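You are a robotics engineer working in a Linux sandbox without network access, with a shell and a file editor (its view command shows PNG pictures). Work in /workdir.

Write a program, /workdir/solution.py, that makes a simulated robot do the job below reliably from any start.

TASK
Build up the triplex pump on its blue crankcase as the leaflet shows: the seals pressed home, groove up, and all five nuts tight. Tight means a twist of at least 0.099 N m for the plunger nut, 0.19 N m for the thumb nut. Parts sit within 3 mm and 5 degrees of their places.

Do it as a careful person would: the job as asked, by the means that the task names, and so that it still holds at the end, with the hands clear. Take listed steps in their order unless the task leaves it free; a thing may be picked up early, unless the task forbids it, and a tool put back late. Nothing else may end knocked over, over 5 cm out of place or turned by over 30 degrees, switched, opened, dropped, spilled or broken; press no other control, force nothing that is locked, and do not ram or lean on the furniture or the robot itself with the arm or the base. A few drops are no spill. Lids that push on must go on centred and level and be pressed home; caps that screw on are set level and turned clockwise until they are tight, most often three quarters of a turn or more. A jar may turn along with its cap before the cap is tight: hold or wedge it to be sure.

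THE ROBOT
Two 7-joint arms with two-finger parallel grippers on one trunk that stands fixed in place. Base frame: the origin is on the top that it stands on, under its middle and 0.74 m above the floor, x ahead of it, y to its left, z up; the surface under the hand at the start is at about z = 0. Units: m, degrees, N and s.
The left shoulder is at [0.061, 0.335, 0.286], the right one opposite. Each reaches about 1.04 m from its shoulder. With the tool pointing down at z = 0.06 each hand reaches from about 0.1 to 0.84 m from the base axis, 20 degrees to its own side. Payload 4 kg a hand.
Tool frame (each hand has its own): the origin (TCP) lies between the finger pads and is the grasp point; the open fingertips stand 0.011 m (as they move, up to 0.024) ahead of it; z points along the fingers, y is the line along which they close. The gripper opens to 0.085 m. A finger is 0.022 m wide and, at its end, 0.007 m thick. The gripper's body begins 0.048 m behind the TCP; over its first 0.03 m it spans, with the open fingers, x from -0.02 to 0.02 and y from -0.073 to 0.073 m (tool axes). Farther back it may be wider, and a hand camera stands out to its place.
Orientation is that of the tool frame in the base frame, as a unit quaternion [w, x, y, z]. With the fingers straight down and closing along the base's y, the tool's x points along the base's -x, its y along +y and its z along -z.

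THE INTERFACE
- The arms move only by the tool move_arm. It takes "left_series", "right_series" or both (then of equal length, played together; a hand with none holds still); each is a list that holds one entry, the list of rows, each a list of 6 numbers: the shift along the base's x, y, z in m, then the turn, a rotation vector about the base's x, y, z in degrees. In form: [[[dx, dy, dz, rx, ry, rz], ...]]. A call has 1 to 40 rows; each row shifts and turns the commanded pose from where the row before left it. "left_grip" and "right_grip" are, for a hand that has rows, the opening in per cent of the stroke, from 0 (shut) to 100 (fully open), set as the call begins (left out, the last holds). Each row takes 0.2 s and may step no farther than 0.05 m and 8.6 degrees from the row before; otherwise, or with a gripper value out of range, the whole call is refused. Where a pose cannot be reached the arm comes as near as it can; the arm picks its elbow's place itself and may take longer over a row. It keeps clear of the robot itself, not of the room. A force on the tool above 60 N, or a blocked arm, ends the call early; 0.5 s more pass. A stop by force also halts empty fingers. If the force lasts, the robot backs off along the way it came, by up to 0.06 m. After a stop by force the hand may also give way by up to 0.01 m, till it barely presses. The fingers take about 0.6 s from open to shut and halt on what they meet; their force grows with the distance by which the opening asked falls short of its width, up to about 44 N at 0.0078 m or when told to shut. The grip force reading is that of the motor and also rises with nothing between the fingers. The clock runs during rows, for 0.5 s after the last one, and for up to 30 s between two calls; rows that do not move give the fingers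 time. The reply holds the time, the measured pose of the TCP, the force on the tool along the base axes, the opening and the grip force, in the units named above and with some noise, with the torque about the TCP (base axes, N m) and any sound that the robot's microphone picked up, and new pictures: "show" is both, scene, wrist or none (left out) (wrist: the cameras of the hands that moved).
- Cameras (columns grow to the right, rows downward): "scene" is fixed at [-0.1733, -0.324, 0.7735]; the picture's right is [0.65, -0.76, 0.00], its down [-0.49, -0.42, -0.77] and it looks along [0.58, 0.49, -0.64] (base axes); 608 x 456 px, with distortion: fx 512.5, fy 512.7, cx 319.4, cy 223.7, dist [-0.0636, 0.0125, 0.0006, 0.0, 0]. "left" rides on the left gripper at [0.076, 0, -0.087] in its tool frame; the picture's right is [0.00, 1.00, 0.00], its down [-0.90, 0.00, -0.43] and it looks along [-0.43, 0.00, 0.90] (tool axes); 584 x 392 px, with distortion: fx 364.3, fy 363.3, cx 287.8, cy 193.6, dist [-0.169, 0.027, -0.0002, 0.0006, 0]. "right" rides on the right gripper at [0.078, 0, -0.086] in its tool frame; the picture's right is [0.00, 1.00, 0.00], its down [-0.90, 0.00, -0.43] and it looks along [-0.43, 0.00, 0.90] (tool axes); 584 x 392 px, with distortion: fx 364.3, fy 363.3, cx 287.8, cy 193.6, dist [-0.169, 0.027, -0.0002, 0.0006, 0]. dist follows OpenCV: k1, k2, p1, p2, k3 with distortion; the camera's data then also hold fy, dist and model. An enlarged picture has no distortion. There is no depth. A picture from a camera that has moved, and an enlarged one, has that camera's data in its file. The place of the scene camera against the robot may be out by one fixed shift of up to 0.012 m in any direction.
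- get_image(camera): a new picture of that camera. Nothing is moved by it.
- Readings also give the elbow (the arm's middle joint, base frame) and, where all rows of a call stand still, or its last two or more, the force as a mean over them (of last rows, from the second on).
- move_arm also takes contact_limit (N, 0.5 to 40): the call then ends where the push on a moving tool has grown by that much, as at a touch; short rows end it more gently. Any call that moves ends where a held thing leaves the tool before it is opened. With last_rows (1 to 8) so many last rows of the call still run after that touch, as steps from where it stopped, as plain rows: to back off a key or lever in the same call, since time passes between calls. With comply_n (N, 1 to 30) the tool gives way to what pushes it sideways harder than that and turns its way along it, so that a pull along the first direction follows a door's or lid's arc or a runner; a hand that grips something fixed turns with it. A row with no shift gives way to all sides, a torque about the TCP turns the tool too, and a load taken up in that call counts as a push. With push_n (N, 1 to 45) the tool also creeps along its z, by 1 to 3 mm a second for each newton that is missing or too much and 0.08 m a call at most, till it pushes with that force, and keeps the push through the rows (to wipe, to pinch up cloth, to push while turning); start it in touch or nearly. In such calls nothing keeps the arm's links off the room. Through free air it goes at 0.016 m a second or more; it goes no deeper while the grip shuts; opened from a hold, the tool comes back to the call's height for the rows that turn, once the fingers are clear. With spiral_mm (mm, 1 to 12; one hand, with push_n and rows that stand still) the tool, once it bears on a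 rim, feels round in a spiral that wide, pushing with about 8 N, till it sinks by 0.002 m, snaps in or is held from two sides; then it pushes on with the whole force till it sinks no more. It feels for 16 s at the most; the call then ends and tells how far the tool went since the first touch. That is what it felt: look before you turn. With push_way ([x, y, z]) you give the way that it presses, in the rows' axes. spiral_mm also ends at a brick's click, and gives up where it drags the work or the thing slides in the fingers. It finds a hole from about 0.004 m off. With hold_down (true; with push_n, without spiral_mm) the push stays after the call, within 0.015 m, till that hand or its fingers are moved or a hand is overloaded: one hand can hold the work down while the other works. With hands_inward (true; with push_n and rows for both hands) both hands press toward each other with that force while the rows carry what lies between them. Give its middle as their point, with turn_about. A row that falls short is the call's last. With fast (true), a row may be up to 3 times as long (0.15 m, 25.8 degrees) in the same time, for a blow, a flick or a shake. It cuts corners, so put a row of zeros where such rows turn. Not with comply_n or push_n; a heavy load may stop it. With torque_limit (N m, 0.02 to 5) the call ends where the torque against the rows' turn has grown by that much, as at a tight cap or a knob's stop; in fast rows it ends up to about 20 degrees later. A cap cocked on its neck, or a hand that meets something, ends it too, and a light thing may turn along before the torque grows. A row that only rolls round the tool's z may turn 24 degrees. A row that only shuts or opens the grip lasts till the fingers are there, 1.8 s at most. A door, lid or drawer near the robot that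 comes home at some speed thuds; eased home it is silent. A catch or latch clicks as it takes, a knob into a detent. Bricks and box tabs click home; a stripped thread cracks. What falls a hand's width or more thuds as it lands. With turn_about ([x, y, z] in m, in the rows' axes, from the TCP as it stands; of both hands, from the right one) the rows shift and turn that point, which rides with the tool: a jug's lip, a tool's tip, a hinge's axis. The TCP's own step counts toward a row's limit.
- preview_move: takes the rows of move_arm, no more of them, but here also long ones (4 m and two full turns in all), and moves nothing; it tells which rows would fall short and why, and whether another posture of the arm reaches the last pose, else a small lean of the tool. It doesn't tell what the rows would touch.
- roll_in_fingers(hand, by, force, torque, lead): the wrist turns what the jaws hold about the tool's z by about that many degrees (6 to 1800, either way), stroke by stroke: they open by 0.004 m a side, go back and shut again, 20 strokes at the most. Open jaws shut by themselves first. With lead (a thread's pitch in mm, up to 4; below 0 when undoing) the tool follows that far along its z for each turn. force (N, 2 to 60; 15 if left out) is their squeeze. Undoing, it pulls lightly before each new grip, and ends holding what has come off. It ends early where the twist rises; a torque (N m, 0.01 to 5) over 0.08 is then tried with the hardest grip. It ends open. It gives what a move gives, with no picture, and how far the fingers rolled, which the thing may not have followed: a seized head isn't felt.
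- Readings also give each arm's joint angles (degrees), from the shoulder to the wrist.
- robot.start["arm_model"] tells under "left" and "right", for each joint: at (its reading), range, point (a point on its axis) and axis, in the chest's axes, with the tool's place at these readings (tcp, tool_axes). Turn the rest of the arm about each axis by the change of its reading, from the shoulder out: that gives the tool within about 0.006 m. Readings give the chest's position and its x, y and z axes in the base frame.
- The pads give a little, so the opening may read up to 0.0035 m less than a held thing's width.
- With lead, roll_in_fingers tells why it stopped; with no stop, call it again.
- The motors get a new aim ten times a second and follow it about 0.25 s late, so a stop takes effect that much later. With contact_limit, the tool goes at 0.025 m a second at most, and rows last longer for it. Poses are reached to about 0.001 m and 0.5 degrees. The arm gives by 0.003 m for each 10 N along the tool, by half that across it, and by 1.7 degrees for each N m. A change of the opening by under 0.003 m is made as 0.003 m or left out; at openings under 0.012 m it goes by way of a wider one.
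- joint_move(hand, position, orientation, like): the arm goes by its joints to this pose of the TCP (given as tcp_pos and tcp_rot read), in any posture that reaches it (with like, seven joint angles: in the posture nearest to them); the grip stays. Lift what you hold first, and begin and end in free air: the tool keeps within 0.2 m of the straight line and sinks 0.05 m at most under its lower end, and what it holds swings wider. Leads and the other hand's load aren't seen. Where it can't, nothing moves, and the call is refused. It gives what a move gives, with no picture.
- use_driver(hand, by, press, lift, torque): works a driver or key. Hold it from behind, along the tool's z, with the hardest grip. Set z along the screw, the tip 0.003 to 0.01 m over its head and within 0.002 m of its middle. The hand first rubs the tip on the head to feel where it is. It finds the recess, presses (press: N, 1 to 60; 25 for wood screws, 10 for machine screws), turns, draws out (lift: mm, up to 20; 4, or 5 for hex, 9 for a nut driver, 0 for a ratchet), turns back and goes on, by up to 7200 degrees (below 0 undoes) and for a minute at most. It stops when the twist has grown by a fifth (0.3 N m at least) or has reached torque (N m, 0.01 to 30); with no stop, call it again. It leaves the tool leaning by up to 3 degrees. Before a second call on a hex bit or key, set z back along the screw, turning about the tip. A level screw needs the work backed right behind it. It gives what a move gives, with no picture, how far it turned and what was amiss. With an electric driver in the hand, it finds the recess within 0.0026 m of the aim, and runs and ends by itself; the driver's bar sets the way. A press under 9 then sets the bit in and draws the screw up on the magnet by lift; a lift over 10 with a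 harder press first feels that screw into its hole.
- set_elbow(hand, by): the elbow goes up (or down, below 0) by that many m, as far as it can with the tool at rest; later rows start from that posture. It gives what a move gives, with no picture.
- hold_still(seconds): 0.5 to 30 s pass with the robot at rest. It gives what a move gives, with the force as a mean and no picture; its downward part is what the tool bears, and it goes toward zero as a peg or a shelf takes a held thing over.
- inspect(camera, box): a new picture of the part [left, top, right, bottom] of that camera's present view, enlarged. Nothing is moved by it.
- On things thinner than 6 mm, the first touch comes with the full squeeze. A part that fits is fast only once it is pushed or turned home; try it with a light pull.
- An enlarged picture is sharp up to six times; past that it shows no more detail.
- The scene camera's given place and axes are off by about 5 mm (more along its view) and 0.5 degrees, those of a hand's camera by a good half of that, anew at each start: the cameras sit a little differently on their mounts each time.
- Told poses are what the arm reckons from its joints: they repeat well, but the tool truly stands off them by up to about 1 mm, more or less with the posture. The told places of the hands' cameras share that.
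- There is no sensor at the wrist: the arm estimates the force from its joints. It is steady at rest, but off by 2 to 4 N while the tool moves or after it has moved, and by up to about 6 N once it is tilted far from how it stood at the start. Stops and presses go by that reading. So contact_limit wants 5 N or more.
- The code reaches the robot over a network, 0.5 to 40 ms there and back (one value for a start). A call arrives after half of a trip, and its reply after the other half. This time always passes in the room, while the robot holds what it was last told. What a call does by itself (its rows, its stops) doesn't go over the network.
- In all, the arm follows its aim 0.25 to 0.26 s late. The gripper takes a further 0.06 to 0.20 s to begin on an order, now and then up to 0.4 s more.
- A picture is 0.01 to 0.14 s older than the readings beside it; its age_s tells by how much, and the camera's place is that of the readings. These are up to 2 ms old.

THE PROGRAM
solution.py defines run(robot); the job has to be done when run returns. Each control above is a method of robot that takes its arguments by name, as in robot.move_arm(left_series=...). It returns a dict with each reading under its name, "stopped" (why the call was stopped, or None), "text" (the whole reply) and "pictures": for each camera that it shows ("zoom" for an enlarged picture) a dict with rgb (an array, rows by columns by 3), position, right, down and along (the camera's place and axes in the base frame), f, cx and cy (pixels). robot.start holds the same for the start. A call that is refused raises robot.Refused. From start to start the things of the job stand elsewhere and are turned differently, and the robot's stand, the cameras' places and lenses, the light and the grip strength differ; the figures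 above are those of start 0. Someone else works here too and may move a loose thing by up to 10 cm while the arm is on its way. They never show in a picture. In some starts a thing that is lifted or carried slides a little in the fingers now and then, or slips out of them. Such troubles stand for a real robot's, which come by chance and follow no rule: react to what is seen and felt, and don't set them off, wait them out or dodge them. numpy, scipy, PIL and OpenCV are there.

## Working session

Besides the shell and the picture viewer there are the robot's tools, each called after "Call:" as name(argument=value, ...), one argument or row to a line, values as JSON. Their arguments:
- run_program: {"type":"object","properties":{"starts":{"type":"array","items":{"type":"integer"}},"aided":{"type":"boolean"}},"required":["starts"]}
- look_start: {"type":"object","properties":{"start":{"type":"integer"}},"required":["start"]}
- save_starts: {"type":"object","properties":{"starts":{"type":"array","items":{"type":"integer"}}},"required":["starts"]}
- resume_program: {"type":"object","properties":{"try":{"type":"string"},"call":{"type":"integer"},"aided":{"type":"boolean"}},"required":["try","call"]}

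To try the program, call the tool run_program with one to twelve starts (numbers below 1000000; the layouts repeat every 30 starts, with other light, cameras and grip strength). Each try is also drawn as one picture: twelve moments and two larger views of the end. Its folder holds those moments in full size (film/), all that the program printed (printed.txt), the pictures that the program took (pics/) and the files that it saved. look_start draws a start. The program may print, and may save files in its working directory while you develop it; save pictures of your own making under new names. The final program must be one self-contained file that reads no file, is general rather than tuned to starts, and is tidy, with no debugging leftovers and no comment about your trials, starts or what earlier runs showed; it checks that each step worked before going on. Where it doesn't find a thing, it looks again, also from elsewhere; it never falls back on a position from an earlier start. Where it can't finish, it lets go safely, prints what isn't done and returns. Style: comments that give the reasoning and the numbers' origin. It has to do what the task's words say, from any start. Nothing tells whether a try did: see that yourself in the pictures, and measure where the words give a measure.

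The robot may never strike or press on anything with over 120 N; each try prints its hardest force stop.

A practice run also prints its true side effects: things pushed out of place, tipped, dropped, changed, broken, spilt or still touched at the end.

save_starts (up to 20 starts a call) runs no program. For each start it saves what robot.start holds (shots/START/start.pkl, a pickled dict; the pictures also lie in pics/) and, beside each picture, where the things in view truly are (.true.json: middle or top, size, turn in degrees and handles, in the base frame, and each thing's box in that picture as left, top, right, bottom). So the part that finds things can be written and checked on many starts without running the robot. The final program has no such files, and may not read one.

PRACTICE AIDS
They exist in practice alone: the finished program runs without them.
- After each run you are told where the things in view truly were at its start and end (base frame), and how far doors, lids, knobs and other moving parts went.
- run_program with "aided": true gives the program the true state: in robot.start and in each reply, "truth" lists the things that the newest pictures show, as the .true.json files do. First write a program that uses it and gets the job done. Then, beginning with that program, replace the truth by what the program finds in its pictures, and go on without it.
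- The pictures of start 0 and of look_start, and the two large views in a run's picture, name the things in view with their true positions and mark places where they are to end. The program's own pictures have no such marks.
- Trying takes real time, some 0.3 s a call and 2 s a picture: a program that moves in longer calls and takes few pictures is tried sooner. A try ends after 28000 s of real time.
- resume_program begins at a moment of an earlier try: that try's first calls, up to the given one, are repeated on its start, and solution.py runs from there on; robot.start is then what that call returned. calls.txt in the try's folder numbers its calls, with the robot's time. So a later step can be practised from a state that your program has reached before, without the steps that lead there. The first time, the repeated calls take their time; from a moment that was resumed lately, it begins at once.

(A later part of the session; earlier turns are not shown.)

Call:
run_program(
  starts=[4,6,7,20],
  aided=true,
)

```text
start 4: the program ran to its end; ended at 1846 s after 418 calls; force stops 0; side effects: none; picture: runs/018_start4/film.png
truly, at the start (base frame, m): ceramic plunger middle [0.171, -0.36, 0.02], turned -25.0 degrees; brass ring middle [0.598, -0.273, 0.005], turned -108.0 degrees; ceramic plunger middle [0.269, -0.155, 0.02], turned 111.0 degrees; brass ring middle [0.477, -0.517, 0.005], turned -90.0 degrees; ceramic plunger middle [0.299, 0.056, 0.02], turned -75.0 degrees; brass ring middle [0.215, -0.319, 0.005], turned 0.0 degrees; pump manifold middle [0.676, -0.395, 0.028], turned -49.0 degrees; plunger nut middle [0.35, -0.464, 0.007], turned -121.0 degrees; plunger seal middle [0.293, -0.353, 0.005], turned 113.0 degrees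; plunger nut middle [0.294, -0.08, 0.007], turned 130.0 degrees; plunger seal middle [0.426, -0.459, 0.005], turned -59.0 degrees; plunger nut middle [0.35, -0.363, 0.007], turned 173.0 degrees; plunger seal middle [0.448, -0.133, 0.005], turned -32.0 degrees; thumb nut middle [0.195, 0.071, 0.007], turned -156.0 degrees; leaflet middle [0.607, -0.072, 0.133], turned -45.0 degrees; safety catch middle [0.665, -0.605, 0.01], turned -45.0 degrees
truly, at the end (base frame, m): brass ring middle [0.418, -0.262, 0.053], turned 120.0 degrees; brass ring middle [0.446, -0.29, 0.053], turned -118.0 degrees; brass ring middle [0.389, -0.234, 0.053], turned -26.0 degrees; pump manifold middle [0.418, -0.261, 0.086], turned -45.0 degrees; plunger seal middle [0.417, -0.262, 0.062], turned 24.0 degrees; plunger nut middle [0.417, -0.262, 0.094], turned 105.0 degrees; plunger seal middle [0.446, -0.29, 0.062], turned -96.0 degrees; thumb nut middle [0.362, -0.206, 0.116], turned -45.0 degrees; thumb nut middle [0.472, -0.317, 0.116], turned 69.0 degrees; leaflet middle [0.607, -0.072, 0.133], turned -45.0 degrees

start 6: the program ran to its end; ended at 2066 s after 407 calls; force stops 0; side effects: none; picture: runs/018_start6/film.png
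truly, at the start (base frame, m): ceramic plunger middle [0.457, 0.219, 0.02], turned 1.0 degrees; brass ring middle [0.227, 0.054, 0.005], turned 129.0 degrees; ceramic plunger middle [0.499, 0.245, 0.02], turned -170.0 degrees; brass ring middle [0.289, -0.097, 0.005], turned 163.0 degrees; ceramic plunger middle [0.305, 0.53, 0.02], turned -20.0 degrees; brass ring middle [0.359, -0.071, 0.005], turned 45.0 degrees; pump manifold middle [0.541, -0.085, 0.028], turned 0.0 degrees; plunger nut middle [0.481, 0.008, 0.007], turned -69.0 degrees; plunger seal middle [0.468, 0.341, 0.005], turned 124.0 degrees; plunger nut middle [0.141, 0.267, 0.007], turned -24.0 degrees; plunger seal middle [0.182, 0.182, 0.005], turned -41.0 degrees; plunger nut middle [0.159, 0.449, 0.007], turned 66.0 degrees; plunger seal middle [0.391, -0.174, 0.005], turned 172.0 degrees; thumb nut middle [0.296, 0.446, 0.007], turned -94.0 degrees; thumb nut middle [0.397, 0.365, 0.007], turned 135.0 degrees; push pin middle [0.347, -0.235, 0.016], turned -90.0 degrees
truly, at the end (base frame, m): brass ring middle [0.36, 0.13, 0.053], turned 100.0 degrees; brass ring middle [0.361, 0.21, 0.053], turned 133.0 degrees; brass ring middle [0.361, 0.169, 0.053], turned 14.0 degrees; pump manifold middle [0.36, 0.17, 0.086], turned -90.0 degrees; thumb nut middle [0.36, 0.248, 0.116], turned 136.0 degrees; thumb nut middle [0.36, 0.092, 0.116], turned 17.0 degrees; leaflet middle [0.629, 0.17, 0.133], turned -90.0 degrees

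start 7: the program ran to its end; ended at 1694 s after 375 calls; force stops 0; side effects: none; picture: runs/018_start7/film.png
truly, at the start (base frame, m): ceramic plunger middle [0.242, 0.337, 0.02], turned -73.0 degrees; brass ring middle [0.261, -0.027, 0.005], turned 118.0 degrees; ceramic plunger middle [0.479, 0.309, 0.02], turned 175.0 degrees; brass ring middle [0.2, -0.087, 0.005], turned 52.0 degrees; ceramic plunger middle [0.234, 0.56, 0.02], turned -45.0 degrees; brass ring middle [0.196, 0.043, 0.005], turned 4.0 degrees; pump manifold middle [0.42, -0.11, 0.028], turned -107.0 degrees; plunger nut middle [0.322, 0.333, 0.007], turned -106.0 degrees; plunger seal middle [0.504, -0.026, 0.005], turned 93.0 degrees; plunger nut middle [0.498, 0.238, 0.007], turned 18.0 degrees; plunger seal middle [0.257, 0.187, 0.005], turned -14.0 degrees; plunger nut middle [0.489, 0.368, 0.007], turned 59.0 degrees; plunger seal middle [0.337, -0.113, 0.005], turned -160.0 degrees; thumb nut middle [0.429, 0.026, 0.007], turned 134.0 degrees; thumb nut middle [0.436, 0.479, 0.007], turned 36.0 degrees; push pin middle [0.347, -0.235, 0.016], turned -90.0 degrees
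truly, at the end (base frame, m): brass ring middle [0.361, 0.13, 0.053], turned 88.0 degrees; brass ring middle [0.361, 0.17, 0.053], turned 33.0 degrees; brass ring middle [0.36, 0.209, 0.053], turned -8.0 degrees; pump manifold middle [0.36, 0.17, 0.086], turned -90.0 degrees; thumb nut middle [0.36, 0.248, 0.116], turned 85.0 degrees; thumb nut middle [0.36, 0.092, 0.116], turned -94.0 degrees; leaflet middle [0.629, 0.17, 0.133], turned -90.0 degrees

start 20: the program ran to its end; ended at 2020 s after 374 calls; force stops 0; side effects: none; picture: runs/018_start20/film.png
truly, at the start (base frame, m): ceramic plunger middle [0.255, -0.044, 0.02], turned 40.0 degrees; brass ring middle [0.613, -0.619, 0.005], turned -46.0 degrees; ceramic plunger middle [0.315, -0.012, 0.02], turned -133.0 degrees; brass ring middle [0.364, -0.53, 0.005], turned -136.0 degrees; ceramic plunger middle [0.386, -0.314, 0.02], turned -131.0 degrees; brass ring middle [0.759, -0.371, 0.005], turned -117.0 degrees; pump manifold middle [0.643, -0.304, 0.028], turned 108.0 degrees; plunger nut middle [0.236, -0.079, 0.007], turned 70.0 degrees; plunger seal middle [0.752, -0.443, 0.005], turned -78.0 degrees; plunger nut middle [0.222, -0.151, 0.007], turned -108.0 degrees; plunger seal middle [0.597, -0.425, 0.005], turned -43.0 degrees; plunger nut middle [0.42, -0.345, 0.007], turned -69.0 degrees; plunger seal middle [0.377, -0.451, 0.005], turned 72.0 degrees; thumb nut middle [0.371, -0.145, 0.007], turned -7.0 degrees; thumb nut middle [0.242, -0.254, 0.007], turned -72.0 degrees; leaflet middle [0.681, -0.083, 0.133], turned -44.0 degrees
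truly, at the end (base frame, m): brass ring middle [0.488, -0.262, 0.053], turned -1.0 degrees; ceramic plunger middle [0.488, -0.262, 0.068], turned 129.0 degrees; ceramic plunger middle [0.46, -0.233, 0.068], turned -167.0 degrees; brass ring middle [0.46, -0.233, 0.053], turned 168.0 degrees; pump manifold middle [0.488, -0.261, 0.086], turned 135.0 degrees; plunger seal middle [0.46, -0.233, 0.062], turned -87.0 degrees; plunger seal middle [0.516, -0.29, 0.062], turned -149.0 degrees; plunger nut middle [0.488, -0.262, 0.094], turned -12.0 degrees; plunger seal middle [0.488, -0.262, 0.062], turned 48.0 degrees; thumb nut middle [0.543, -0.317, 0.116], turned 160.0 degrees; thumb nut middle [0.433, -0.206, 0.116], turned -174.0 degrees; leaflet middle [0.681, -0.083, 0.133], turned -44.0 degrees
```

```bash
cd /workdir && python3 dev/sum.py '018_*' 2>&1 | head -150
```

```text
== 018_start20 right The pump is built. real 2306 from 12:12:06
  off seat: {}
  seen 0.8 1.1 36.6(-0.68) 0.8 0.6 0.7 0.7 0.7 0.4 0.5 0.9 0.7 1.2 -0.1 0.9 1.4
  low 0.0 0.3 -0.2 1.0 -3.7 1.5 0.7 0.6 -6.8 0.0 0.4 0.3 1.1 1.6 1.4 -0.5 0.1 -2.6 -0.4 -1.5 | press 24snap 24None 36None tipssnap 24None 36None tipssnap
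  roll |... 240 240 21r0.15 2r0.15|... 224r0.18 240 22r0.16|... 240 240 31r0.15 2r0.15|... 11r0.30 141r0.30 180r0.30|... 11r0.30 240 2r0.30
  picks 17 relays 2 unwinds 4 elbows 1 strays 0 slid
   51 TROUBLE no plunger is found where it can be gripped
== 018_start4 right The pump is built. real 2054 from 12:12:09
  off seat: {}
  seen 0.9 1.2 0.9 0.7 0.4 0.4 -0.3 0.2 1.0 0.9 1.0 0.6 -0.2 1.6 0.6
  low 0.5 0.6 0.1 0.7 -0.0 1.0 0.5 0.9 0.5 0.3 0.4 0.1 1.2 1.4 1.3 0.0 -0.1 -2.8 -0.4 -1.0 | press 24snap 24snap 24snap
  roll |... 2r0.18 168r0.18 128r0.18|... 11r0.18 1r0.18|... 2r0.18 2r0.18|... 12r0.30 1r0.30|... 1r0.30 1r0.30
  picks 23 relays 5 unwinds 6 elbows 1 strays 1 slid brass r[-0.2479 -1.4985  4.1886] -0.2
   242 TROUBLE the fingers did not close on the seal
   352 TROUBLE the part slipped from the fingers
   377 TROUBLE the part slipped from the fingers
== 018_start6 left The pump is built. real 2373 from 12:12:09
  off seat: {}
  seen 1.1 1.2 1.5 1.0 1.2 0.6 1.2 0.3 0.8 0.6 0.9 0.7 0.3 1.4 1.1
  low 0.8 1.4 1.6 1.3 0.6 1.8 0.5 1.6 1.1 1.0 0.5 0.7 1.7 1.6 1.3 3.9 2.7 0.1 -1.0 0.8 -0.7 | press 24snap 24snap 24None 36None tipssnap
  roll |... 240 240 2r0.15 168r0.15 23r0.14|... 181r0.18 240 2r0.16|... 240 139r0.18 31r0.16|... 21r0.30 240 2r0.30|... 11r0.30 240 240 15r0.29
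  picks 20 relays 4 unwinds 7 elbows 3 strays 0 slid
   146 TROUBLE the fingers did not close on the plunger nut
== 018_start7 left The pump is built. real 1820 from 12:12:09
  off seat: {}
  seen 1.7 1.2 0.9 1.7 1.4 1.3 1.0 0.6 1.4 1.8 1.3 1.3 0.1 2.2 1.2
  low 1.0 0.9 1.2 0.8 -0.0 1.5 1.1 1.6 1.3 0.3 0.5 0.8 1.5 1.3 1.9 0.6 0.9 0.5 0.4 0.1 | press 24snap 24snap 24snap
  roll |... 2r0.18 1r0.18|.. 710r0.18 2r0.18|... 11r0.18 2r0.18|... 11r0.30 1r0.30|... 11r0.30 1r0.30
  picks 20 relays 4 unwinds 4 elbows 2 strays 0 slid
   201 TROUBLE the fingers did not close on the brass ring
```

```bash
cd /workdir && wc -l src/*.py && cat src/10_base.py src/60_arm.py
```

```text
  155 src/10_base.py
   73 src/20_view.py
   96 src/25_edges.py
   71 src/30_case.py
  172 src/40_parts.py
  107 src/45_shape.py
  192 src/50_space.py
  167 src/60_arm.py
  129 src/65_grip.py
  260 src/70_work.py
  212 src/80_job.py
 1634 total
"""Builds up the triplex pump in the leaflet's order: plungers, plunger nuts, brass rings,
seals, manifold, thumb nuts.

Everything is found with the hand cameras. They are first calibrated on the bolted-down
crankcase; each part is then located just before it is gripped, measured again in the fingers,
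led home by touch, and checked on its seat. Lengths are in metres, angles in degrees.
"""
import re
from collections import namedtuple
from contextlib import suppress
from functools import lru_cache
from itertools import islice

import cv2
import numpy as np
from scipy.spatial import cKDTree
from scipy.spatial.transform import Rotation

# ---------------------------------------------------------------------------------------------
# The pump. Sizes were measured on the parts with calibrated pictures and by touch.
# Crankcase frame: origin on the bench under the middle rod, x along the row of rods, z up.

DECK_Z = 0.048                    # the grey deck that plungers and rings stand on
DECK_HALF = (0.0895, 0.0256)
PLATE_Z = 0.006                   # the dark plate that is bolted to the bench
PLATE_HALF = (0.121, 0.0627)
ROD_XS, ROD_TOP = (-0.04, 0.0, 0.04), 0.098
STUD_XS, STUD_TOP = (-0.078, 0.078), 0.1225
ROD_RADIUS = 0.0039               # rods and studs are both M8
ROD_END_RADIUS = 0.0029           # the flat inside the chamfer of their ends
BOSS_RADIUS, BOSS_Z = 0.010, 0.058
PITCH = 0.00125

# ---------------------------------------------------------------------------------------------
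# The robot. Link lengths are those of its arm model.

UPPER_ARM, FOREARM, WRIST_TO_TCP = 0.4208, 0.3143, 0.3095
SHOULDERS = {"left": np.array([0.06, 0.33, 0.2858]), "right": np.array([0.06, -0.33, 0.2858])}
STROKE = 0.085
CAMERA_IN_TOOL = np.array([0.077, 0.0, -0.0865])
CAMERA_SLANT = 25.7               # between the camera's axis and the tool's z


class Trouble(Exception):
    """A step did not work out; the message says which and how."""


# ---------------------------------------------------------------------------------------------
# Geometry

def about(axis, degrees):
    """Matrix of a turn about the x, y or z axis."""
    c, s = np.cos(np.radians(degrees)), np.sin(np.radians(degrees))
    i, j = {"x": (1, 2), "y": (2, 0), "z": (0, 1)}[axis]
    matrix = np.eye(3)
    matrix[i, i], matrix[i, j], matrix[j, i], matrix[j, j] = c, -s, s, c
    return matrix


def wrap(degrees, period=360.0):
    return (degrees + period / 2) % period - period / 2


def bearing(vector):
    return float(np.degrees(np.arctan2(vector[1], vector[0])))


def unit(vectors):
    return vectors / np.maximum(np.linalg.norm(vectors, axis=-1, keepdims=True), 1e-12)


def up(height):
    return np.array([0.0, 0.0, height])


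def turn_between(start, end):
    """Rotation vector (degrees, base axes) that leads from one orientation to another."""
    return Rotation.from_matrix(end @ start.T).as_rotvec(degrees=True)


class Pose:
    """A pose of the tool. With no lean it points straight down and its camera looks toward
    `yaw`; a positive lean swings the fingertips that way, about the line the jaws close along."""

    def __init__(self, position, yaw, lean=0.0):
        self.p, self.yaw, self.lean = np.array(position, float), float(yaw), float(lean)
        self.R = about("z", yaw) @ about("y", -lean) @ np.diag([-1.0, 1.0, -1.0])

    def moved(self, shift):
        return Pose(self.p + shift, self.yaw, self.lean)

    def at_height(self, z):
        return self.moved(up(z - self.p[2]))

    def backed(self, distance):
        return self.moved(-distance * self.R[:, 2])

    @staticmethod
    def nearest_to(position, axes):
        """The pose that leaves out the little sideways tilt which measured axes have."""
        yaw = bearing(axes[:, 1]) - 90
        ahead = axes[:, 2] @ about("z", yaw)
        return Pose(position, yaw, bearing([-ahead[2], ahead[0]]))

    @staticmethod
    def viewing(point, yaw, lean, distance):
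        """The pose whose camera has `point` in the middle of its picture."""
        pose = Pose(point, yaw, lean)
        sight = about("y", -CAMERA_SLANT)[:, 2]
        return pose.moved(-pose.R @ (CAMERA_IN_TOOL + distance * sight))


class Frame:
    """Where an upright thing stands: the middle of its foot, and its turn."""

    def __init__(self, position, yaw=0.0):
        self.p, self.yaw = np.array(position, float), float(yaw)
        self.R = about("z", yaw)

    def to_base(self, points):
        return np.asarray(points, float) @ self.R.T + self.p

    def from_base(self, points):
        return (np.asarray(points, float) - self.p) @ self.R


def posture(side, pose):
    """Joint angles for a pose with the elbow straight up, or None if the arm is too short."""
    wrist = pose.p - WRIST_TO_TCP * pose.R[:, 2] - SHOULDERS[side]
    cosine = (wrist @ wrist - UPPER_ARM ** 2 - FOREARM ** 2) / (2 * UPPER_ARM * FOREARM)
    if abs(cosine) > 1:
        return None
    elbow = np.arccos(cosine)
    shoulder = (np.arctan2(np.hypot(wrist[0], wrist[1]), wrist[2])
                - np.arctan2(FOREARM * np.sin(elbow), UPPER_ARM + FOREARM * cosine))
    forearm = about("z", bearing(wrist)) @ about("y", np.degrees(shoulder + elbow))
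    rest = forearm.T @ pose.R @ np.diag([-1.0, -1.0, 1.0])
    mirror = 1 if side == "left" else -1
    return np.array([-mirror * bearing(wrist), np.degrees(shoulder), 0.0, np.degrees(elbow),
                     mirror * bearing(rest[:, 2]), np.degrees(np.arccos(np.clip(rest[2, 2], -1, 1))),
                     mirror * bearing([-rest[2, 0], rest[2, 1]])])


def in_reach(side, pose, slack=0.0):
    """Whether all joints keep a margin to their ends. The margins are widest where the arm
    would be near stretched, lean over backward, swing its elbow to spare the trunk or the wrist,
    or have the wrist so straight that it flips; poses that are only passed through may use up
    `slack` times a part of them."""
    q = posture(side, pose)
    if q is None:
        return False
    straightest = 10 + 20 * abs(np.sin(np.radians(q[4])))
    low = np.array([-160, -12, 0, 22, -110, straightest, -155]) - slack * np.array([5, 15, 0, 6, 30, 6, 12])
    high = np.array([97, 110, 0, 142.5, 110, 110, 155]) + slack * np.array([5, 0, 0, 1, 30, 4, 12])
    return bool(np.all((low <= q) & (q <= high)))


# ---------------------------------------------------------------------------------------------
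# Moving an arm

ROW_SHIFT, ROW_TURN, ROWS_A_CALL = 0.045, 8.0, 40         # a little under the interface's limits
OVER_ALL = 0.31                   # TCP height that clears the leaflet, the tallest thing on the bench
WAY_HEIGHTS = (0.13, 0.19, 0.25, OVER_ALL)
WAY_MARGIN = 0.02                 # the arm follows late, and so cuts its curves by about half of this


def arc(side, start, end):
    """Poses, about a row apart, that lead round the shoulder from one pose to another. The yaw
    goes the way that does not pass the wrist's end stop, where the camera looks outward."""
    def polar(pose):
        out = pose.p - SHOULDERS[side]
        return np.array([bearing(out), np.hypot(*out[:2]), out[2], (pose.yaw - bearing(out)) % 360, pose.lean])

    first, change = polar(start), polar(end) - polar(start)
    length = np.hypot(np.radians(change[0]) * (first[1] + max(change[1], 0)), np.hypot(*change[1:3]))
    turn = np.hypot(change[0] + change[3], change[4])
    count = int(max(length / ROW_SHIFT, turn / ROW_TURN, abs(change[0]) / ROW_TURN)) + 1
    return [Pose(SHOULDERS[side] + about("z", way) @ [radius, 0, height], way + yaw, lean)
            for way, radius, height, yaw, lean in first + np.linspace(0, 1, count + 1)[1:, None] * change]


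def straight(start, end, step=ROW_SHIFT):
    yaw, lean = wrap(end.yaw - start.yaw), end.lean - start.lean
    count = int(max(np.linalg.norm(end.p - start.p) / step, np.hypot(yaw, lean) / ROW_TURN)) + 1
    return [Pose(start.p + k * (end.p - start.p), start.yaw + k * yaw, start.lean + k * lean)
            for k in np.linspace(0, 1, count + 1)[1:]]


def route(side, start, goal, boxes, points):
    """Legs of a way between two poses that is in reach and keeps clear, or None. It goes up,
    across and down: as low as it can, and by a detour round the shoulder, with the tool upright,
    only if it must."""
    def room(pose):
        return clearance(pose, boxes, points)

    def detour(pose, radius):
        out = (pose.p - SHOULDERS[side]) * [1, 1, 0]
        return Pose(pose.p - out + radius * unit(out), pose.yaw)

    def passable(leg, margin):
        return all(in_reach(side, pose, 1.0) and room(pose) >= margin for pose in leg)

    rising, sinking = (min(WAY_MARGIN, 0.6 * room(pose)) for pose in (start, goal))
    for radius in (None, 0.34, 0.45, 0.28, 0.56):
        for height in WAY_HEIGHTS:
            first, last = (pose.at_height(max(height, pose.p[2])) for pose in (start, goal))
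            stops = [first, last] if radius is None else [first, detour(first, radius), detour(last, radius), last]
            legs = [straight(start, first), *(arc(side, a, b) for a, b in zip(stops, stops[1:])), straight(last, goal)]
            across = min(WAY_MARGIN, 0.8 * room(first), 0.8 * room(last))
            if across > 0.006 and all(map(passable, legs, [rising, *[across] * (len(legs) - 2), sinking])):
                return legs
    return None


class Arm:
    def __init__(self, robot, side):
        self.robot, self.side = robot, side
        self.mount, self.opening, self.heard = np.zeros(6), STROKE, set()
        self.take(robot.start)
        self.resume()

    def take(self, reply):
        self.reply = reply
        self.heard.update(re.findall(r"\w+", str(reply.get("heard", ""))))
        w, x, y, z = self.read("tcp_rot")
        self.p, self.R = np.array(self.read("tcp_pos")), Rotation.from_quat([x, y, z, w]).as_matrix()

    def read(self, name):
        return self.reply[f"{self.side}_{name}"]

    def resume(self):
        """Rows count from the commanded pose, which a stop or a built-in move leaves at the hand."""
        self.aim_p, self.aim_R = self.p, self.R
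        self.pose = Pose.nearest_to(self.p, self.R)

    def row_to(self, pose):
        """The row that leads on to a pose; for the one it is at, a row that stands quite still."""
        if pose is self.pose:
            return [0.0] * 6
        row = [float(v) for v in (*(pose.p - self.aim_p), *turn_between(self.aim_R, pose.R))]
        self.pose, self.aim_p, self.aim_R = pose, pose.p, pose.R
        return row

    def follow(self, poses, opening=None, **options):
        """Goes through the poses, one to a row. Returns why it stopped early, or None."""
        if opening is not None:
            self.opening = opening
            options[f"{self.side}_grip"] = float(np.clip(100 * opening / STROKE, 0, 100))
        for first in range(0, len(poses), ROWS_A_CALL):
            rows = [self.row_to(pose) for pose in poses[first:first + ROWS_A_CALL]]
            self.take(self.robot.move_arm(**{f"{self.side}_series": [rows]}, **options))
            if self.reply["stopped"]:
                self.resume()
                if "left the tool" in self.reply["stopped"]:
                    raise Trouble("the part slipped from the fingers")
                return self.reply["stopped"]
        if self.arrived():                        # a stop can leave the count 2 mm out; one reading scatters by 0.5 mm
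            self.aim_p = self.pose.p + 0.3 * (self.p - self.pose.p)
        return None

    def arrived(self):
        return (np.linalg.norm(self.p - self.pose.p) < 0.004
                and np.linalg.norm(turn_between(self.R, self.pose.R)) < 2)

    def swing(self, pose):
        """Goes by the joints, which also sets the elbow straight up; by rows if that is refused."""
        x, y, z, w = Rotation.from_matrix(pose.R).as_quat()
        try:
            self.take(self.robot.joint_move(hand=self.side, position=pose.p.tolist(), orientation=[w, x, y, z],
                                            like=posture(self.side, pose).tolist()))
            self.pose, self.aim_p, self.aim_R = pose, pose.p, pose.R
        except self.robot.Refused:
            self.follow(arc(self.side, self.pose, pose) + [pose])
        if not self.arrived():
            self.resume()
            raise Trouble(f"the {self.side} arm was held up: {self.reply['stopped']}")

    def lift_elbow(self):
        """An elbow that has swung out sideways would sweep the wall or the leaflet."""
        upright = posture(self.side, self.pose)
        if upright is not None and self.read("elbow")[2] < SHOULDERS[self.side][2] + UPPER_ARM * np.cos(np.radians(upright[1])) - 0.04:
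            self.take(self.robot.set_elbow(hand=self.side, by=0.3))
            self.resume()

    def overturned(self):
        """Whether the wrist is flipped, or turned on past its end stop with the elbow's help."""
        upright = posture(self.side, self.pose)
        return not in_reach(self.side, self.pose, 1.0) or abs(self.read("joint angles")[6] - upright[6]) > 120

    def wound_up(self):
        """Turning the tool swings the elbow sideways, while the reach is reckoned with it upright."""
        return abs(self.read("joint angles")[2]) > 55 or self.overturned()

    def rise(self, height, opening=None, step=ROW_SHIFT):
        return self.follow(straight(self.pose, self.pose.at_height(max(height, self.pose.p[2])), step), opening)

    def sink(self, pose, force, step):
        """Goes over a pose, then down to it until the tool meets that force. True if it did."""
        above = pose.at_height(self.pose.p[2])
        return bool(self.follow(straight(self.pose, above) + [above] + straight(above, pose, step), contact_limit=force))

    def set_jaws(self, opening):
        self.follow([self.pose], opening)

    def home(self, toward):
        """A pose high over the bench from which a move by the joints, which may sink, is safe."""
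        out = unit((toward - SHOULDERS[self.side]) * [1, 1, 0])
        return Pose(SHOULDERS[self.side] * [1, 1, 0] + 0.38 * out + up(0.36), bearing(-out))

    def draw_in(self):
        """Rises and comes back from wherever the hand is."""
        self.rise(0.33)
        self.follow(straight(self.pose, Pose(self.home(self.p).p, self.pose.yaw)))

    def look(self):
        view = View(self.robot.get_image(camera=self.side)["pictures"][self.side], self.mount)
        hide_hand(view, self.p, self.R, self.read("width"))
        return view

    def look_closely(self, view, point, radius):
        """An enlarged picture of the ball round a point that `view` has just shown."""
        return View(self.robot.inspect(camera=self.side, box=view.box_around(point, radius))["pictures"]["zoom"], self.mount)
```

```bash
cd /workdir && cat src/65_grip.py src/70_work.py
```

```text
# ---------------------------------------------------------------------------------------------
# Gripping a part

PAD = 0.011                       # half the width of a finger
FLOOR_GAP = 0.002                 # the fingertips stay this far above the bench
# Leaning further, the camera or the wrist would come within 0.02 m of the bench. The two leans
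# are a quarter turn apart: gripped at one and set down at the other, a lying part stands up.
LEAN_BACK, LEAN_FORTH = -55, 35
TRUE_ENOUGH = 4                   # a part that leans less than this in the fingers can go on its seat


def open_width(kind):
    """Jaws that pass a part with 8 mm on each side."""
    return 2 * kind.radius + 0.016


def corner_height(pose, kind):
    """Height of the lowest corner of the fingertips, closed on a part."""
    return pose.p[2] + pose.R[2, 2] * fingertip(2 * kind.radius) - PAD * abs(pose.R[2, 0])


def grip_pose(part, yaw, lean):
    """The pads touch a part along two lines beside its axis. A leaning fingertip has one low
    corner, which must stay off the bench both now and after a quarter turn; so the axis is laid
    `edge` from that corner, and `depth` inside the pad."""
    kind, slant = part.kind, abs(np.sin(np.radians(lean)))
    if part.tip != LYING:
        edge, depth = PAD * (1 - abs(lean) / 60), 0.0
        point = part.place + up(kind.tips if part.tip == UPRIGHT else 0.0)
    elif slant > 0.5:
        point, edge, depth = part.centre, min(0.018, (kind.radius - 0.003) / slant), 0.0012
    else:
        point, edge, depth = part.centre, PAD, 0.005
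    pose = Pose(point, yaw, lean)
    pose = pose.moved(-pose.R @ [np.sign(lean) * (PAD - edge), 0, fingertip(2 * kind.radius) - depth])
    return pose.moved(up(max(0.0, FLOOR_GAP - corner_height(pose, kind))))


def hover_pose(pose):
    """From here the camera has the whole of the part that the pose is to grip in its picture."""
    return pose.moved(up(0.07) + 0.015 * pose.R[:, 0])


class Hold:
    """How a part sits in the fingers: its middle in the tool frame, and the lean that the tool
    would need to have it upright."""

    def __init__(self, kind, centre, lean):
        self.kind, self.centre = kind, np.array(centre, float)
        self.lean = wrap(lean, 180 if kind in REVERSIBLE else 360)
        self.axes = Pose(up(0), 0, self.lean).R.T

    @staticmethod
    def of(part, pose):
        """The hold that jaws closing at a pose get; they push the part to their middle."""
        tip = part.tip if abs(wrap(pose.yaw - part.yaw)) < 90 else -part.tip
        return Hold(part.kind, (part.centre - pose.p) @ pose.R * [1, 0, 1], pose.lean + tip)

    def to_tool(self, points):
        """From the part's own frame."""
        return (points - up(self.kind.height / 2)) @ self.axes.T + self.centre

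    def to_base(self, points, arm):
        return self.to_tool(points) @ arm.R.T + arm.p

    def pose_for(self, centre, yaw, lean):
        pose = Pose(centre, yaw, lean)
        return pose.moved(-pose.R @ self.centre)

    def setting_down(self):
        """The tool's lean, and the part's tip, for setting it down as near upright as can be. A
        part let go within 10 degrees of a flat side settles on that."""
        tip = next(tip for tip in (0, 90, -90, 180) if LEAN_BACK - 10 <= wrap(self.lean - tip) <= LEAN_FORTH + 10)
        return float(np.clip(wrap(self.lean - tip), LEAN_BACK - 2, LEAN_FORTH + 2)), tip

    def relays(self):
        """How often the part has to be set down and gripped anew before it can go on its seat."""
        return 0 if abs(self.lean) < TRUE_ENOUGH else 1 + abs(self.setting_down()[1]) // 90

    def boxes(self):
        radius = self.kind.radius
        half = (STUD_XS[1] + EAR_RADIUS, 0.028) if self.kind is MANIFOLD else (radius, radius)
        corners = self.to_tool(slab((-half[0], half[0]), (-half[1], half[1]), (0, self.kind.height), step=1.0))
        low, high = corners.min(axis=0), corners.max(axis=0)
        return np.vstack([hand_boxes(2 * radius), [low[0], high[0], -1.0, high[1], high[2]]])

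    def measured(self, view, arm):
        """The hold as an enlarged picture shows it, and the share of the outline that fits."""
        eye = ((view.eye - arm.p) @ arm.R - self.centre) @ self.axes + up(self.kind.height / 2)
        outline = part_outline(self.kind, eye)
        outline = outline[view.inside(view.project(self.to_base(outline[:, 0], arm)), 10)]

        def model(x):
            yield view, Hold(self.kind, x[:3], x[3]).to_base(outline, arm)

        expected = np.r_[self.centre, self.lean]
        shift, _ = best_shift(view, self.to_base(outline, arm), grid(0.0005, 0.008, 0.0015, 0.002) @ arm.R.T)
        start = expected + np.r_[shift @ arm.R, 0]
        x, share = fit_edges(model, start, [0.003, 0.001, 0.003, 4.0], (6, 4, 3, 2, 2, 1.5), expected)
        return Hold(self.kind, x[:3], x[3]), share


def room_to_grip(side, part, pose, points):
    """Least clearance of the open hand at a part, or 0 where the arm cannot do it."""
    boxes, hover = hand_boxes(open_width(part.kind)), hover_pose(pose)
    if not (in_reach(side, pose) and in_reach(side, hover, 0.5)):
        return 0.0
    return min(clearance(pose, boxes, points), clearance(hover, boxes, points),
               4 * clearance(pose, boxes[2:], part_points(part)))


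def grips(side, part, points):
    """Costs and poses of the ways to grip a part: best with few relays to follow, roomy, and with
    the wrist near the middle of its range."""
    points = points[np.linalg.norm(points - part.place, axis=1) < 0.5]
    yaws = part.yaw + np.array([0, 180]) if part.kind is MANIFOLD or part.tip == LYING else np.arange(0, 360, 10)
    leans = {UPRIGHT: (0, 8, -8, 16, -16, 24, -24, 32, -32, -40), LYING: (LEAN_BACK, LEAN_FORTH, 0, 16, -16),
             HEADLONG: (LEAN_BACK, LEAN_FORTH, 0, 16, -16, -32)}[part.tip]
    options = []
    for rank, lean in enumerate(leans):
        for pose in (grip_pose(part, yaw, lean) for yaw in yaws):
            cost = 1.5 * Hold.of(part, pose).relays() + rank / 10
            if all(cost < other for other, _ in options):
                room = room_to_grip(side, part, pose, points)
                if room > 0.003:
                    options.append((cost + 0.008 / min(room, 0.025) + abs(posture(side, pose)[6]) / 500, pose))
    return options


# ---------------------------------------------------------------------------------------------
# Work on the bench: looking round, picking up, setting down

# Middles of views that cover the bench, in the crankcase frame.
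SURVEY = ((-0.3, -0.1), (-0.3, 0.17), (0.0, 0.2), (0.3, 0.17), (0.3, -0.1), (0.0, -0.1))
LOOK_Z = 0.165                    # height of the empty hand's TCP over the crankcase
CLOSE_Z = 0.14                    # and for a close look at the bench


class Worker:
    """The arm nearer to the crankcase does the job. The other is parked pointing up, and comes
    down only to pass on a part that the first cannot get at."""

    def __init__(self, robot):
        self.robot, self.hold = robot, None
        self.set_case(rough_crankcase([View(picture) for picture in robot.start["pictures"].values()])[0])
        near, far = sorted(SHOULDERS, key=lambda side: np.linalg.norm(SHOULDERS[side] - self.case.p))
        self.main, self.spare = Arm(robot, near), Arm(robot, far)
        self.arm = self.main

    def set_case(self, case):
        """The crankcase is the same from both sides; its y is taken to point to the robot's side."""
        self.case = case if case.from_base(up(0))[1] > 0 else Frame(case.p, case.yaw + 180)
        self.bench = Bench(self.case)

    def park(self, arm):
        """Up there the hand is clear of the wall and of all that the other arm does."""
        shoulder = SHOULDERS[arm.side]
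        way = bearing(self.case.to_base([0, 0.15 if arm is self.spare else -0.05, 0]) - shoulder)
        arm.draw_in()
        arm.swing(Pose(shoulder + about("z", way) @ [0.42, 0, 0.70], way + 180, -105))

    def change_to(self, arm):
        if arm is not self.arm:
            self.unwind()
            self.park(self.arm)
            self.arm = arm
            arm.swing(arm.home(self.case.p))
        if not arm.mount.any():
            views = [self.view_of(self.case.p + up(0.05), 0.22, arm.pose.yaw + turn) for turn in (-50, 50)]
            _, arm.mount, _ = calibrate([view for view in views if view], self.case, 0.0005)

    def way_to(self, pose, opening, points):
        boxes = self.hold.boxes() if self.hold else hand_boxes(opening or self.arm.opening)
        legs = route(self.arm.side, self.arm.pose, pose, boxes, self.bench.obstacles() if points is None else points)
        return legs and [pose for leg in legs for pose in leg + leg[-1:]]

    def unwind(self):
        """Goes home and sets the elbow upright."""
        arm, home = self.arm, self.arm.home(self.case.p)
        arm.lift_elbow()
        way = None if arm.overturned() else self.way_to(home, None, None)
        if way is None:
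            arm.draw_in()
        elif arm.follow(way):
            raise Trouble(f"the hand met something on its way up: {arm.reply['stopped']}")
        arm.swing(home)

    def go(self, pose, opening=None, points=None):
        """Takes the hand to a pose, and waits till it stands still. False if there is no clear way."""
        arm = self.arm
        for retry in (False, True):
            arm.lift_elbow()
            if retry or arm.wound_up():
                self.unwind()
            way = self.way_to(pose, opening, points)
            if way is None:
                return False
            if arm.follow(way, opening):
                raise Trouble(f"the hand met something on its way: {arm.reply['stopped']}")
            if arm.arrived():
                return True
            print('SHORT', arm.p - pose.p)
            arm.resume()
        return False

    def view_of(self, point, height, yaw=None, slant=0):
        """A picture of a point from a height, as near as can be to a slant and, if one is given,
        to a yaw. An upright upper arm is shunned, since the joints below and above it then wind up."""
        arm, options = self.arm, []
        points = self.bench.obstacles()
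        for turn in range(0, 360, 15):
            for lean in range(-50, 21, 10):
                pose = Pose.viewing(point, turn, lean, 0.0)
                sight = pose.R @ about("y", -CAMERA_SLANT)[:, 2]
                pose = pose.moved(sight * (height - pose.p[2]) / sight[2])
                if in_reach(arm.side, pose):
                    detour = 0.7 * len(arc(arm.side, arm.pose, pose)) if yaw is None else 0.4 * abs(wrap(turn - yaw))
                    options.append((abs(lean + CAMERA_SLANT - slant) + detour + max(0, 10 - posture(arm.side, pose)[1]), pose))
        clear = (pose for _, pose in sorted(options, key=lambda option: option[0])
                 if clearance(pose, hand_boxes(STROKE), points) > 0.022)
        return arm.look() if any(self.go(pose, STROKE, points) for pose in islice(clear, 8)) else None

    def find_crankcase(self):
        """Finds it anew from straight above, then from four sides to calibrate the camera."""
        arm = self.arm
        arm.draw_in()
        ring = [Pose.viewing(self.case.p + up(0.05), yaw, 0, 0.27) for yaw in range(0, 360, 5)]
        ring = [pose for pose in ring if in_reach(arm.side, pose) and in_reach(arm.side, pose.at_height(OVER_ALL))]
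        ring.sort(key=lambda pose: posture(arm.side, pose)[6], reverse=arm.read("joint angles")[6] > 0)
        arm.swing(ring[0].at_height(OVER_ALL))
        views = [arm.look()]
        case, score = rough_crankcase(views)
        self.set_case(case)
        for k in np.linspace(0, len(ring) - 1, 4).astype(int):
            if self.go(Pose.viewing(self.case.p + up(0.05), ring[k].yaw, 0, 0.27), STROKE, self.bench.fixed):
                views.append(arm.look())
        case, arm.mount, share = calibrate(views, self.case, 0.02)
        print('case', score, case.p, case.yaw, arm.mount * 1000, share)
        self.set_case(case)
        for view in views:
            view.set_mount(arm.mount)
            self.bench.observe(view)

    def survey(self):
        for x, y in SURVEY:
            view = self.view_of(self.case.to_base([x, y, 0]), OVER_ALL)
            if view:
                self.bench.observe(view)

    def examine(self, guess):
        """Takes a close look at what the hand is over. Returns the part that it is, or None."""
        arm, bench = self.arm, self.bench
        view = arm.look()
        bench.observe(view)
        guess = next((part for part in bench.of_kind(guess.kind) if gap(guess, part.place) < 0.004), guess)
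        part = identify(arm.look_closely(view, guess.centre, 0.1 if guess.kind is MANIFOLD else 0.04), guess)
        bench.remove(guess)
        if part:
            bench.add(part)
        else:
            bench.mistakes.append(guess)
        return part

    def search(self, kind, count, places, yaw=None):
        """Looks at one place after another until `count` loose parts of a kind are known."""
        def done():
            return sum(part.score > SURE_PART for part in self.bench.of_kind(kind)) >= count

        for place in places:
            view = self.view_of(place, OVER_ALL, yaw)
            if view is None:
                continue
            strays = self.bench.strays(view, self.bench.observe(view), kind)
            for stray in [stray for stray in strays if gap(stray, place) < 0.2][:3]:
                if not done() and self.view_of(stray.place + up(kind.radius), CLOSE_Z):
                    print('stray', stray.place, stray.score)
                    self.examine(stray)
            if done():
                return True
        return False

    def choices(self, arm, parts):
        """Ways for an arm to grip any of these parts, the best first."""
        options = [(cost + 3 * (1 - self.bench.credit(part)), part, pose) for part in parts
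                   for cost, pose in grips(arm.side, part, self.bench.obstacles(part))]
        return [option[1:] for option in sorted(options, key=lambda option: option[0])]

    def approach(self, kind):
        """Brings the open hand over a loose part of that kind; returns the part and the pose to grip it in."""
        for arm in (self.main, self.spare):
            choices = self.choices(arm, self.bench.of_kind(kind))
            if choices:
                self.change_to(arm)
            for part, pose in choices[:30]:
                if self.go(hover_pose(pose), open_width(kind)):
                    return part, pose
        raise Trouble(f"no {kind.name} is found where it can be gripped")

    def pick(self, kind):
        """Grips and lifts a loose part of that kind. Where the close look shows it otherwise than
        was thought, the grip is planned anew."""
        for _ in range(4):
            guess, planned = self.approach(kind)
            part = self.examine(guess)
            if part is None:
                raise Trouble(f"the {kind.name} is not where it was seen")
            turn = wrap(part.yaw - planned.yaw, 180) if kind is MANIFOLD or part.tip == LYING else 0.0
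            pose = grip_pose(part, planned.yaw + turn, planned.lean)
            if (part.tip == guess.tip and Hold.of(part, pose).relays() <= Hold.of(guess, planned).relays()
                    and room_to_grip(self.arm.side, part, pose, self.bench.obstacles(part)) > 0.002):
                print('pick', kind.name, part.place, part.tip, round(part.yaw), 'pose', pose.yaw, pose.lean)
                self.grip(part, pose)
                self.arm.rise(self.arm.p[2] + 0.04, step=0.015)
                return
        raise Trouble(f"the {kind.name} lies where it cannot be gripped")

    def grip(self, part, pose):
        arm = self.arm
        if arm.sink(pose, 10, 0.005) and arm.p[2] > pose.p[2] + 0.002:
            raise Trouble(f"the fingers met something on their way to the {part.kind.name}")
        arm.set_jaws(0.0)
        self.bench.remove(part)
        self.hold = Hold.of(part, Pose.nearest_to(arm.p, arm.R))
        if not self.holding():
            raise Trouble(f"the fingers did not close on the {part.kind.name}")

    def holding(self):
        return self.hold is not None and abs(self.arm.read("width") - 2 * self.hold.kind.radius) < 0.0025

    def measure_hold(self):
        """A part may have slid in the fingers since it was gripped."""
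        hold, arm = self.hold, self.arm
        if not self.holding():
            raise Trouble(f"the {hold.kind.name} slipped from the fingers")
        close = arm.look_closely(arm.look(), arm.p + arm.R @ hold.centre, 0.1 if hold.kind is MANIFOLD else 0.03)
        seen, share = hold.measured(close, arm)
        print('hold', hold.kind.name, hold.centre * 1000, round(hold.lean, 1), 'slid', (seen.centre - hold.centre) * 1000, round(seen.lean - hold.lean, 1), 'share', round(share, 2))
        if share > 0.3:
            self.hold = seen

    def free_spots(self, kind):
        """Places before the trunk in the reach of both arms concerned: near and roomy ones first."""
        points, places = self.bench.obstacles(), self.case.to_base(slab((-0.6, 0.6), (-0.3, 0.33), (0, 0), 0.03))
        main, other = (np.linalg.norm((places - SHOULDERS[arm.side])[:, :2], axis=1) for arm in (self.main, self.arm))
        room = cKDTree(points[points[:, 2] < 0.15, :2]).query(places[:, :2])[0] - (0.09 if kind is MANIFOLD else kind.radius)
        cost = np.linalg.norm(places - self.arm.p, axis=1) - 8 * np.minimum(room, 0.05)
        usable = (0.28 < main) & (main < 0.67) & (other < 0.7) & (room > 0.015) & (places[:, 0] > 0.12)
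        return places[usable][np.argsort(cost[usable])]

    def ways_to_set_down(self):
        """The part as it would rest, and the pose that leaves it so: first wherever the main arm
        then has a grip on it that is a step ahead, and last where it has none."""
        arm, hold, points, poorer = self.arm, self.hold, self.bench.obstacles(), []
        lean, tip = hold.setting_down()
        for place in self.free_spots(hold.kind):
            for yaw in arm.pose.yaw + np.array(sorted(range(-160, 181, 20), key=abs)):
                part = Part(hold.kind, place, yaw + 180 * (tip < 0), abs(tip))
                pose = hold.pose_for(part.centre, yaw, lean)
                pose = pose.moved(up(max(0.0, -corner_height(pose, hold.kind))))
                if room_to_grip(arm.side, part, pose, points) > 0.012 and clearance(pose, hold.boxes(), points) > 0.012:
                    relays = min((Hold.of(part, grip).relays() for _, grip in grips(self.main.side, part, points)), default=9)
                    if relays <= part.tip // 90:
                        yield part, pose
                        break
                    poorer.append((relays, part, pose))
                    if part.tip != LYING and hold.kind is not MANIFOLD:
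                        break
        yield from (way[1:] for way in sorted(poorer, key=lambda way: way[0]))

    def set_aside(self):
        """Sets the part in the hand down on a free spot of the bench, by touch."""
        arm = self.arm
        for part, pose in islice(self.ways_to_set_down(), 20):
            if self.go(pose.moved(up(0.04))):
                break
        else:
            raise Trouble(f"there is no room to set the {self.hold.kind.name} down")
        arm.follow(straight(arm.pose, pose.moved(up(0.015)), 0.01))
        arm.sink(pose.moved(up(-0.012)), 6, 0.0015)
        print('set down', part.place, part.tip, round(part.yaw), 'lean', pose.lean, (arm.p - pose.p) * 1000)
        self.let_go()
        self.bench.add(part)
        arm.rise(arm.p[2] + 0.05, step=0.02)

    def let_go(self):
        kind, self.hold = self.hold.kind, None
        self.arm.set_jaws(open_width(kind))
```

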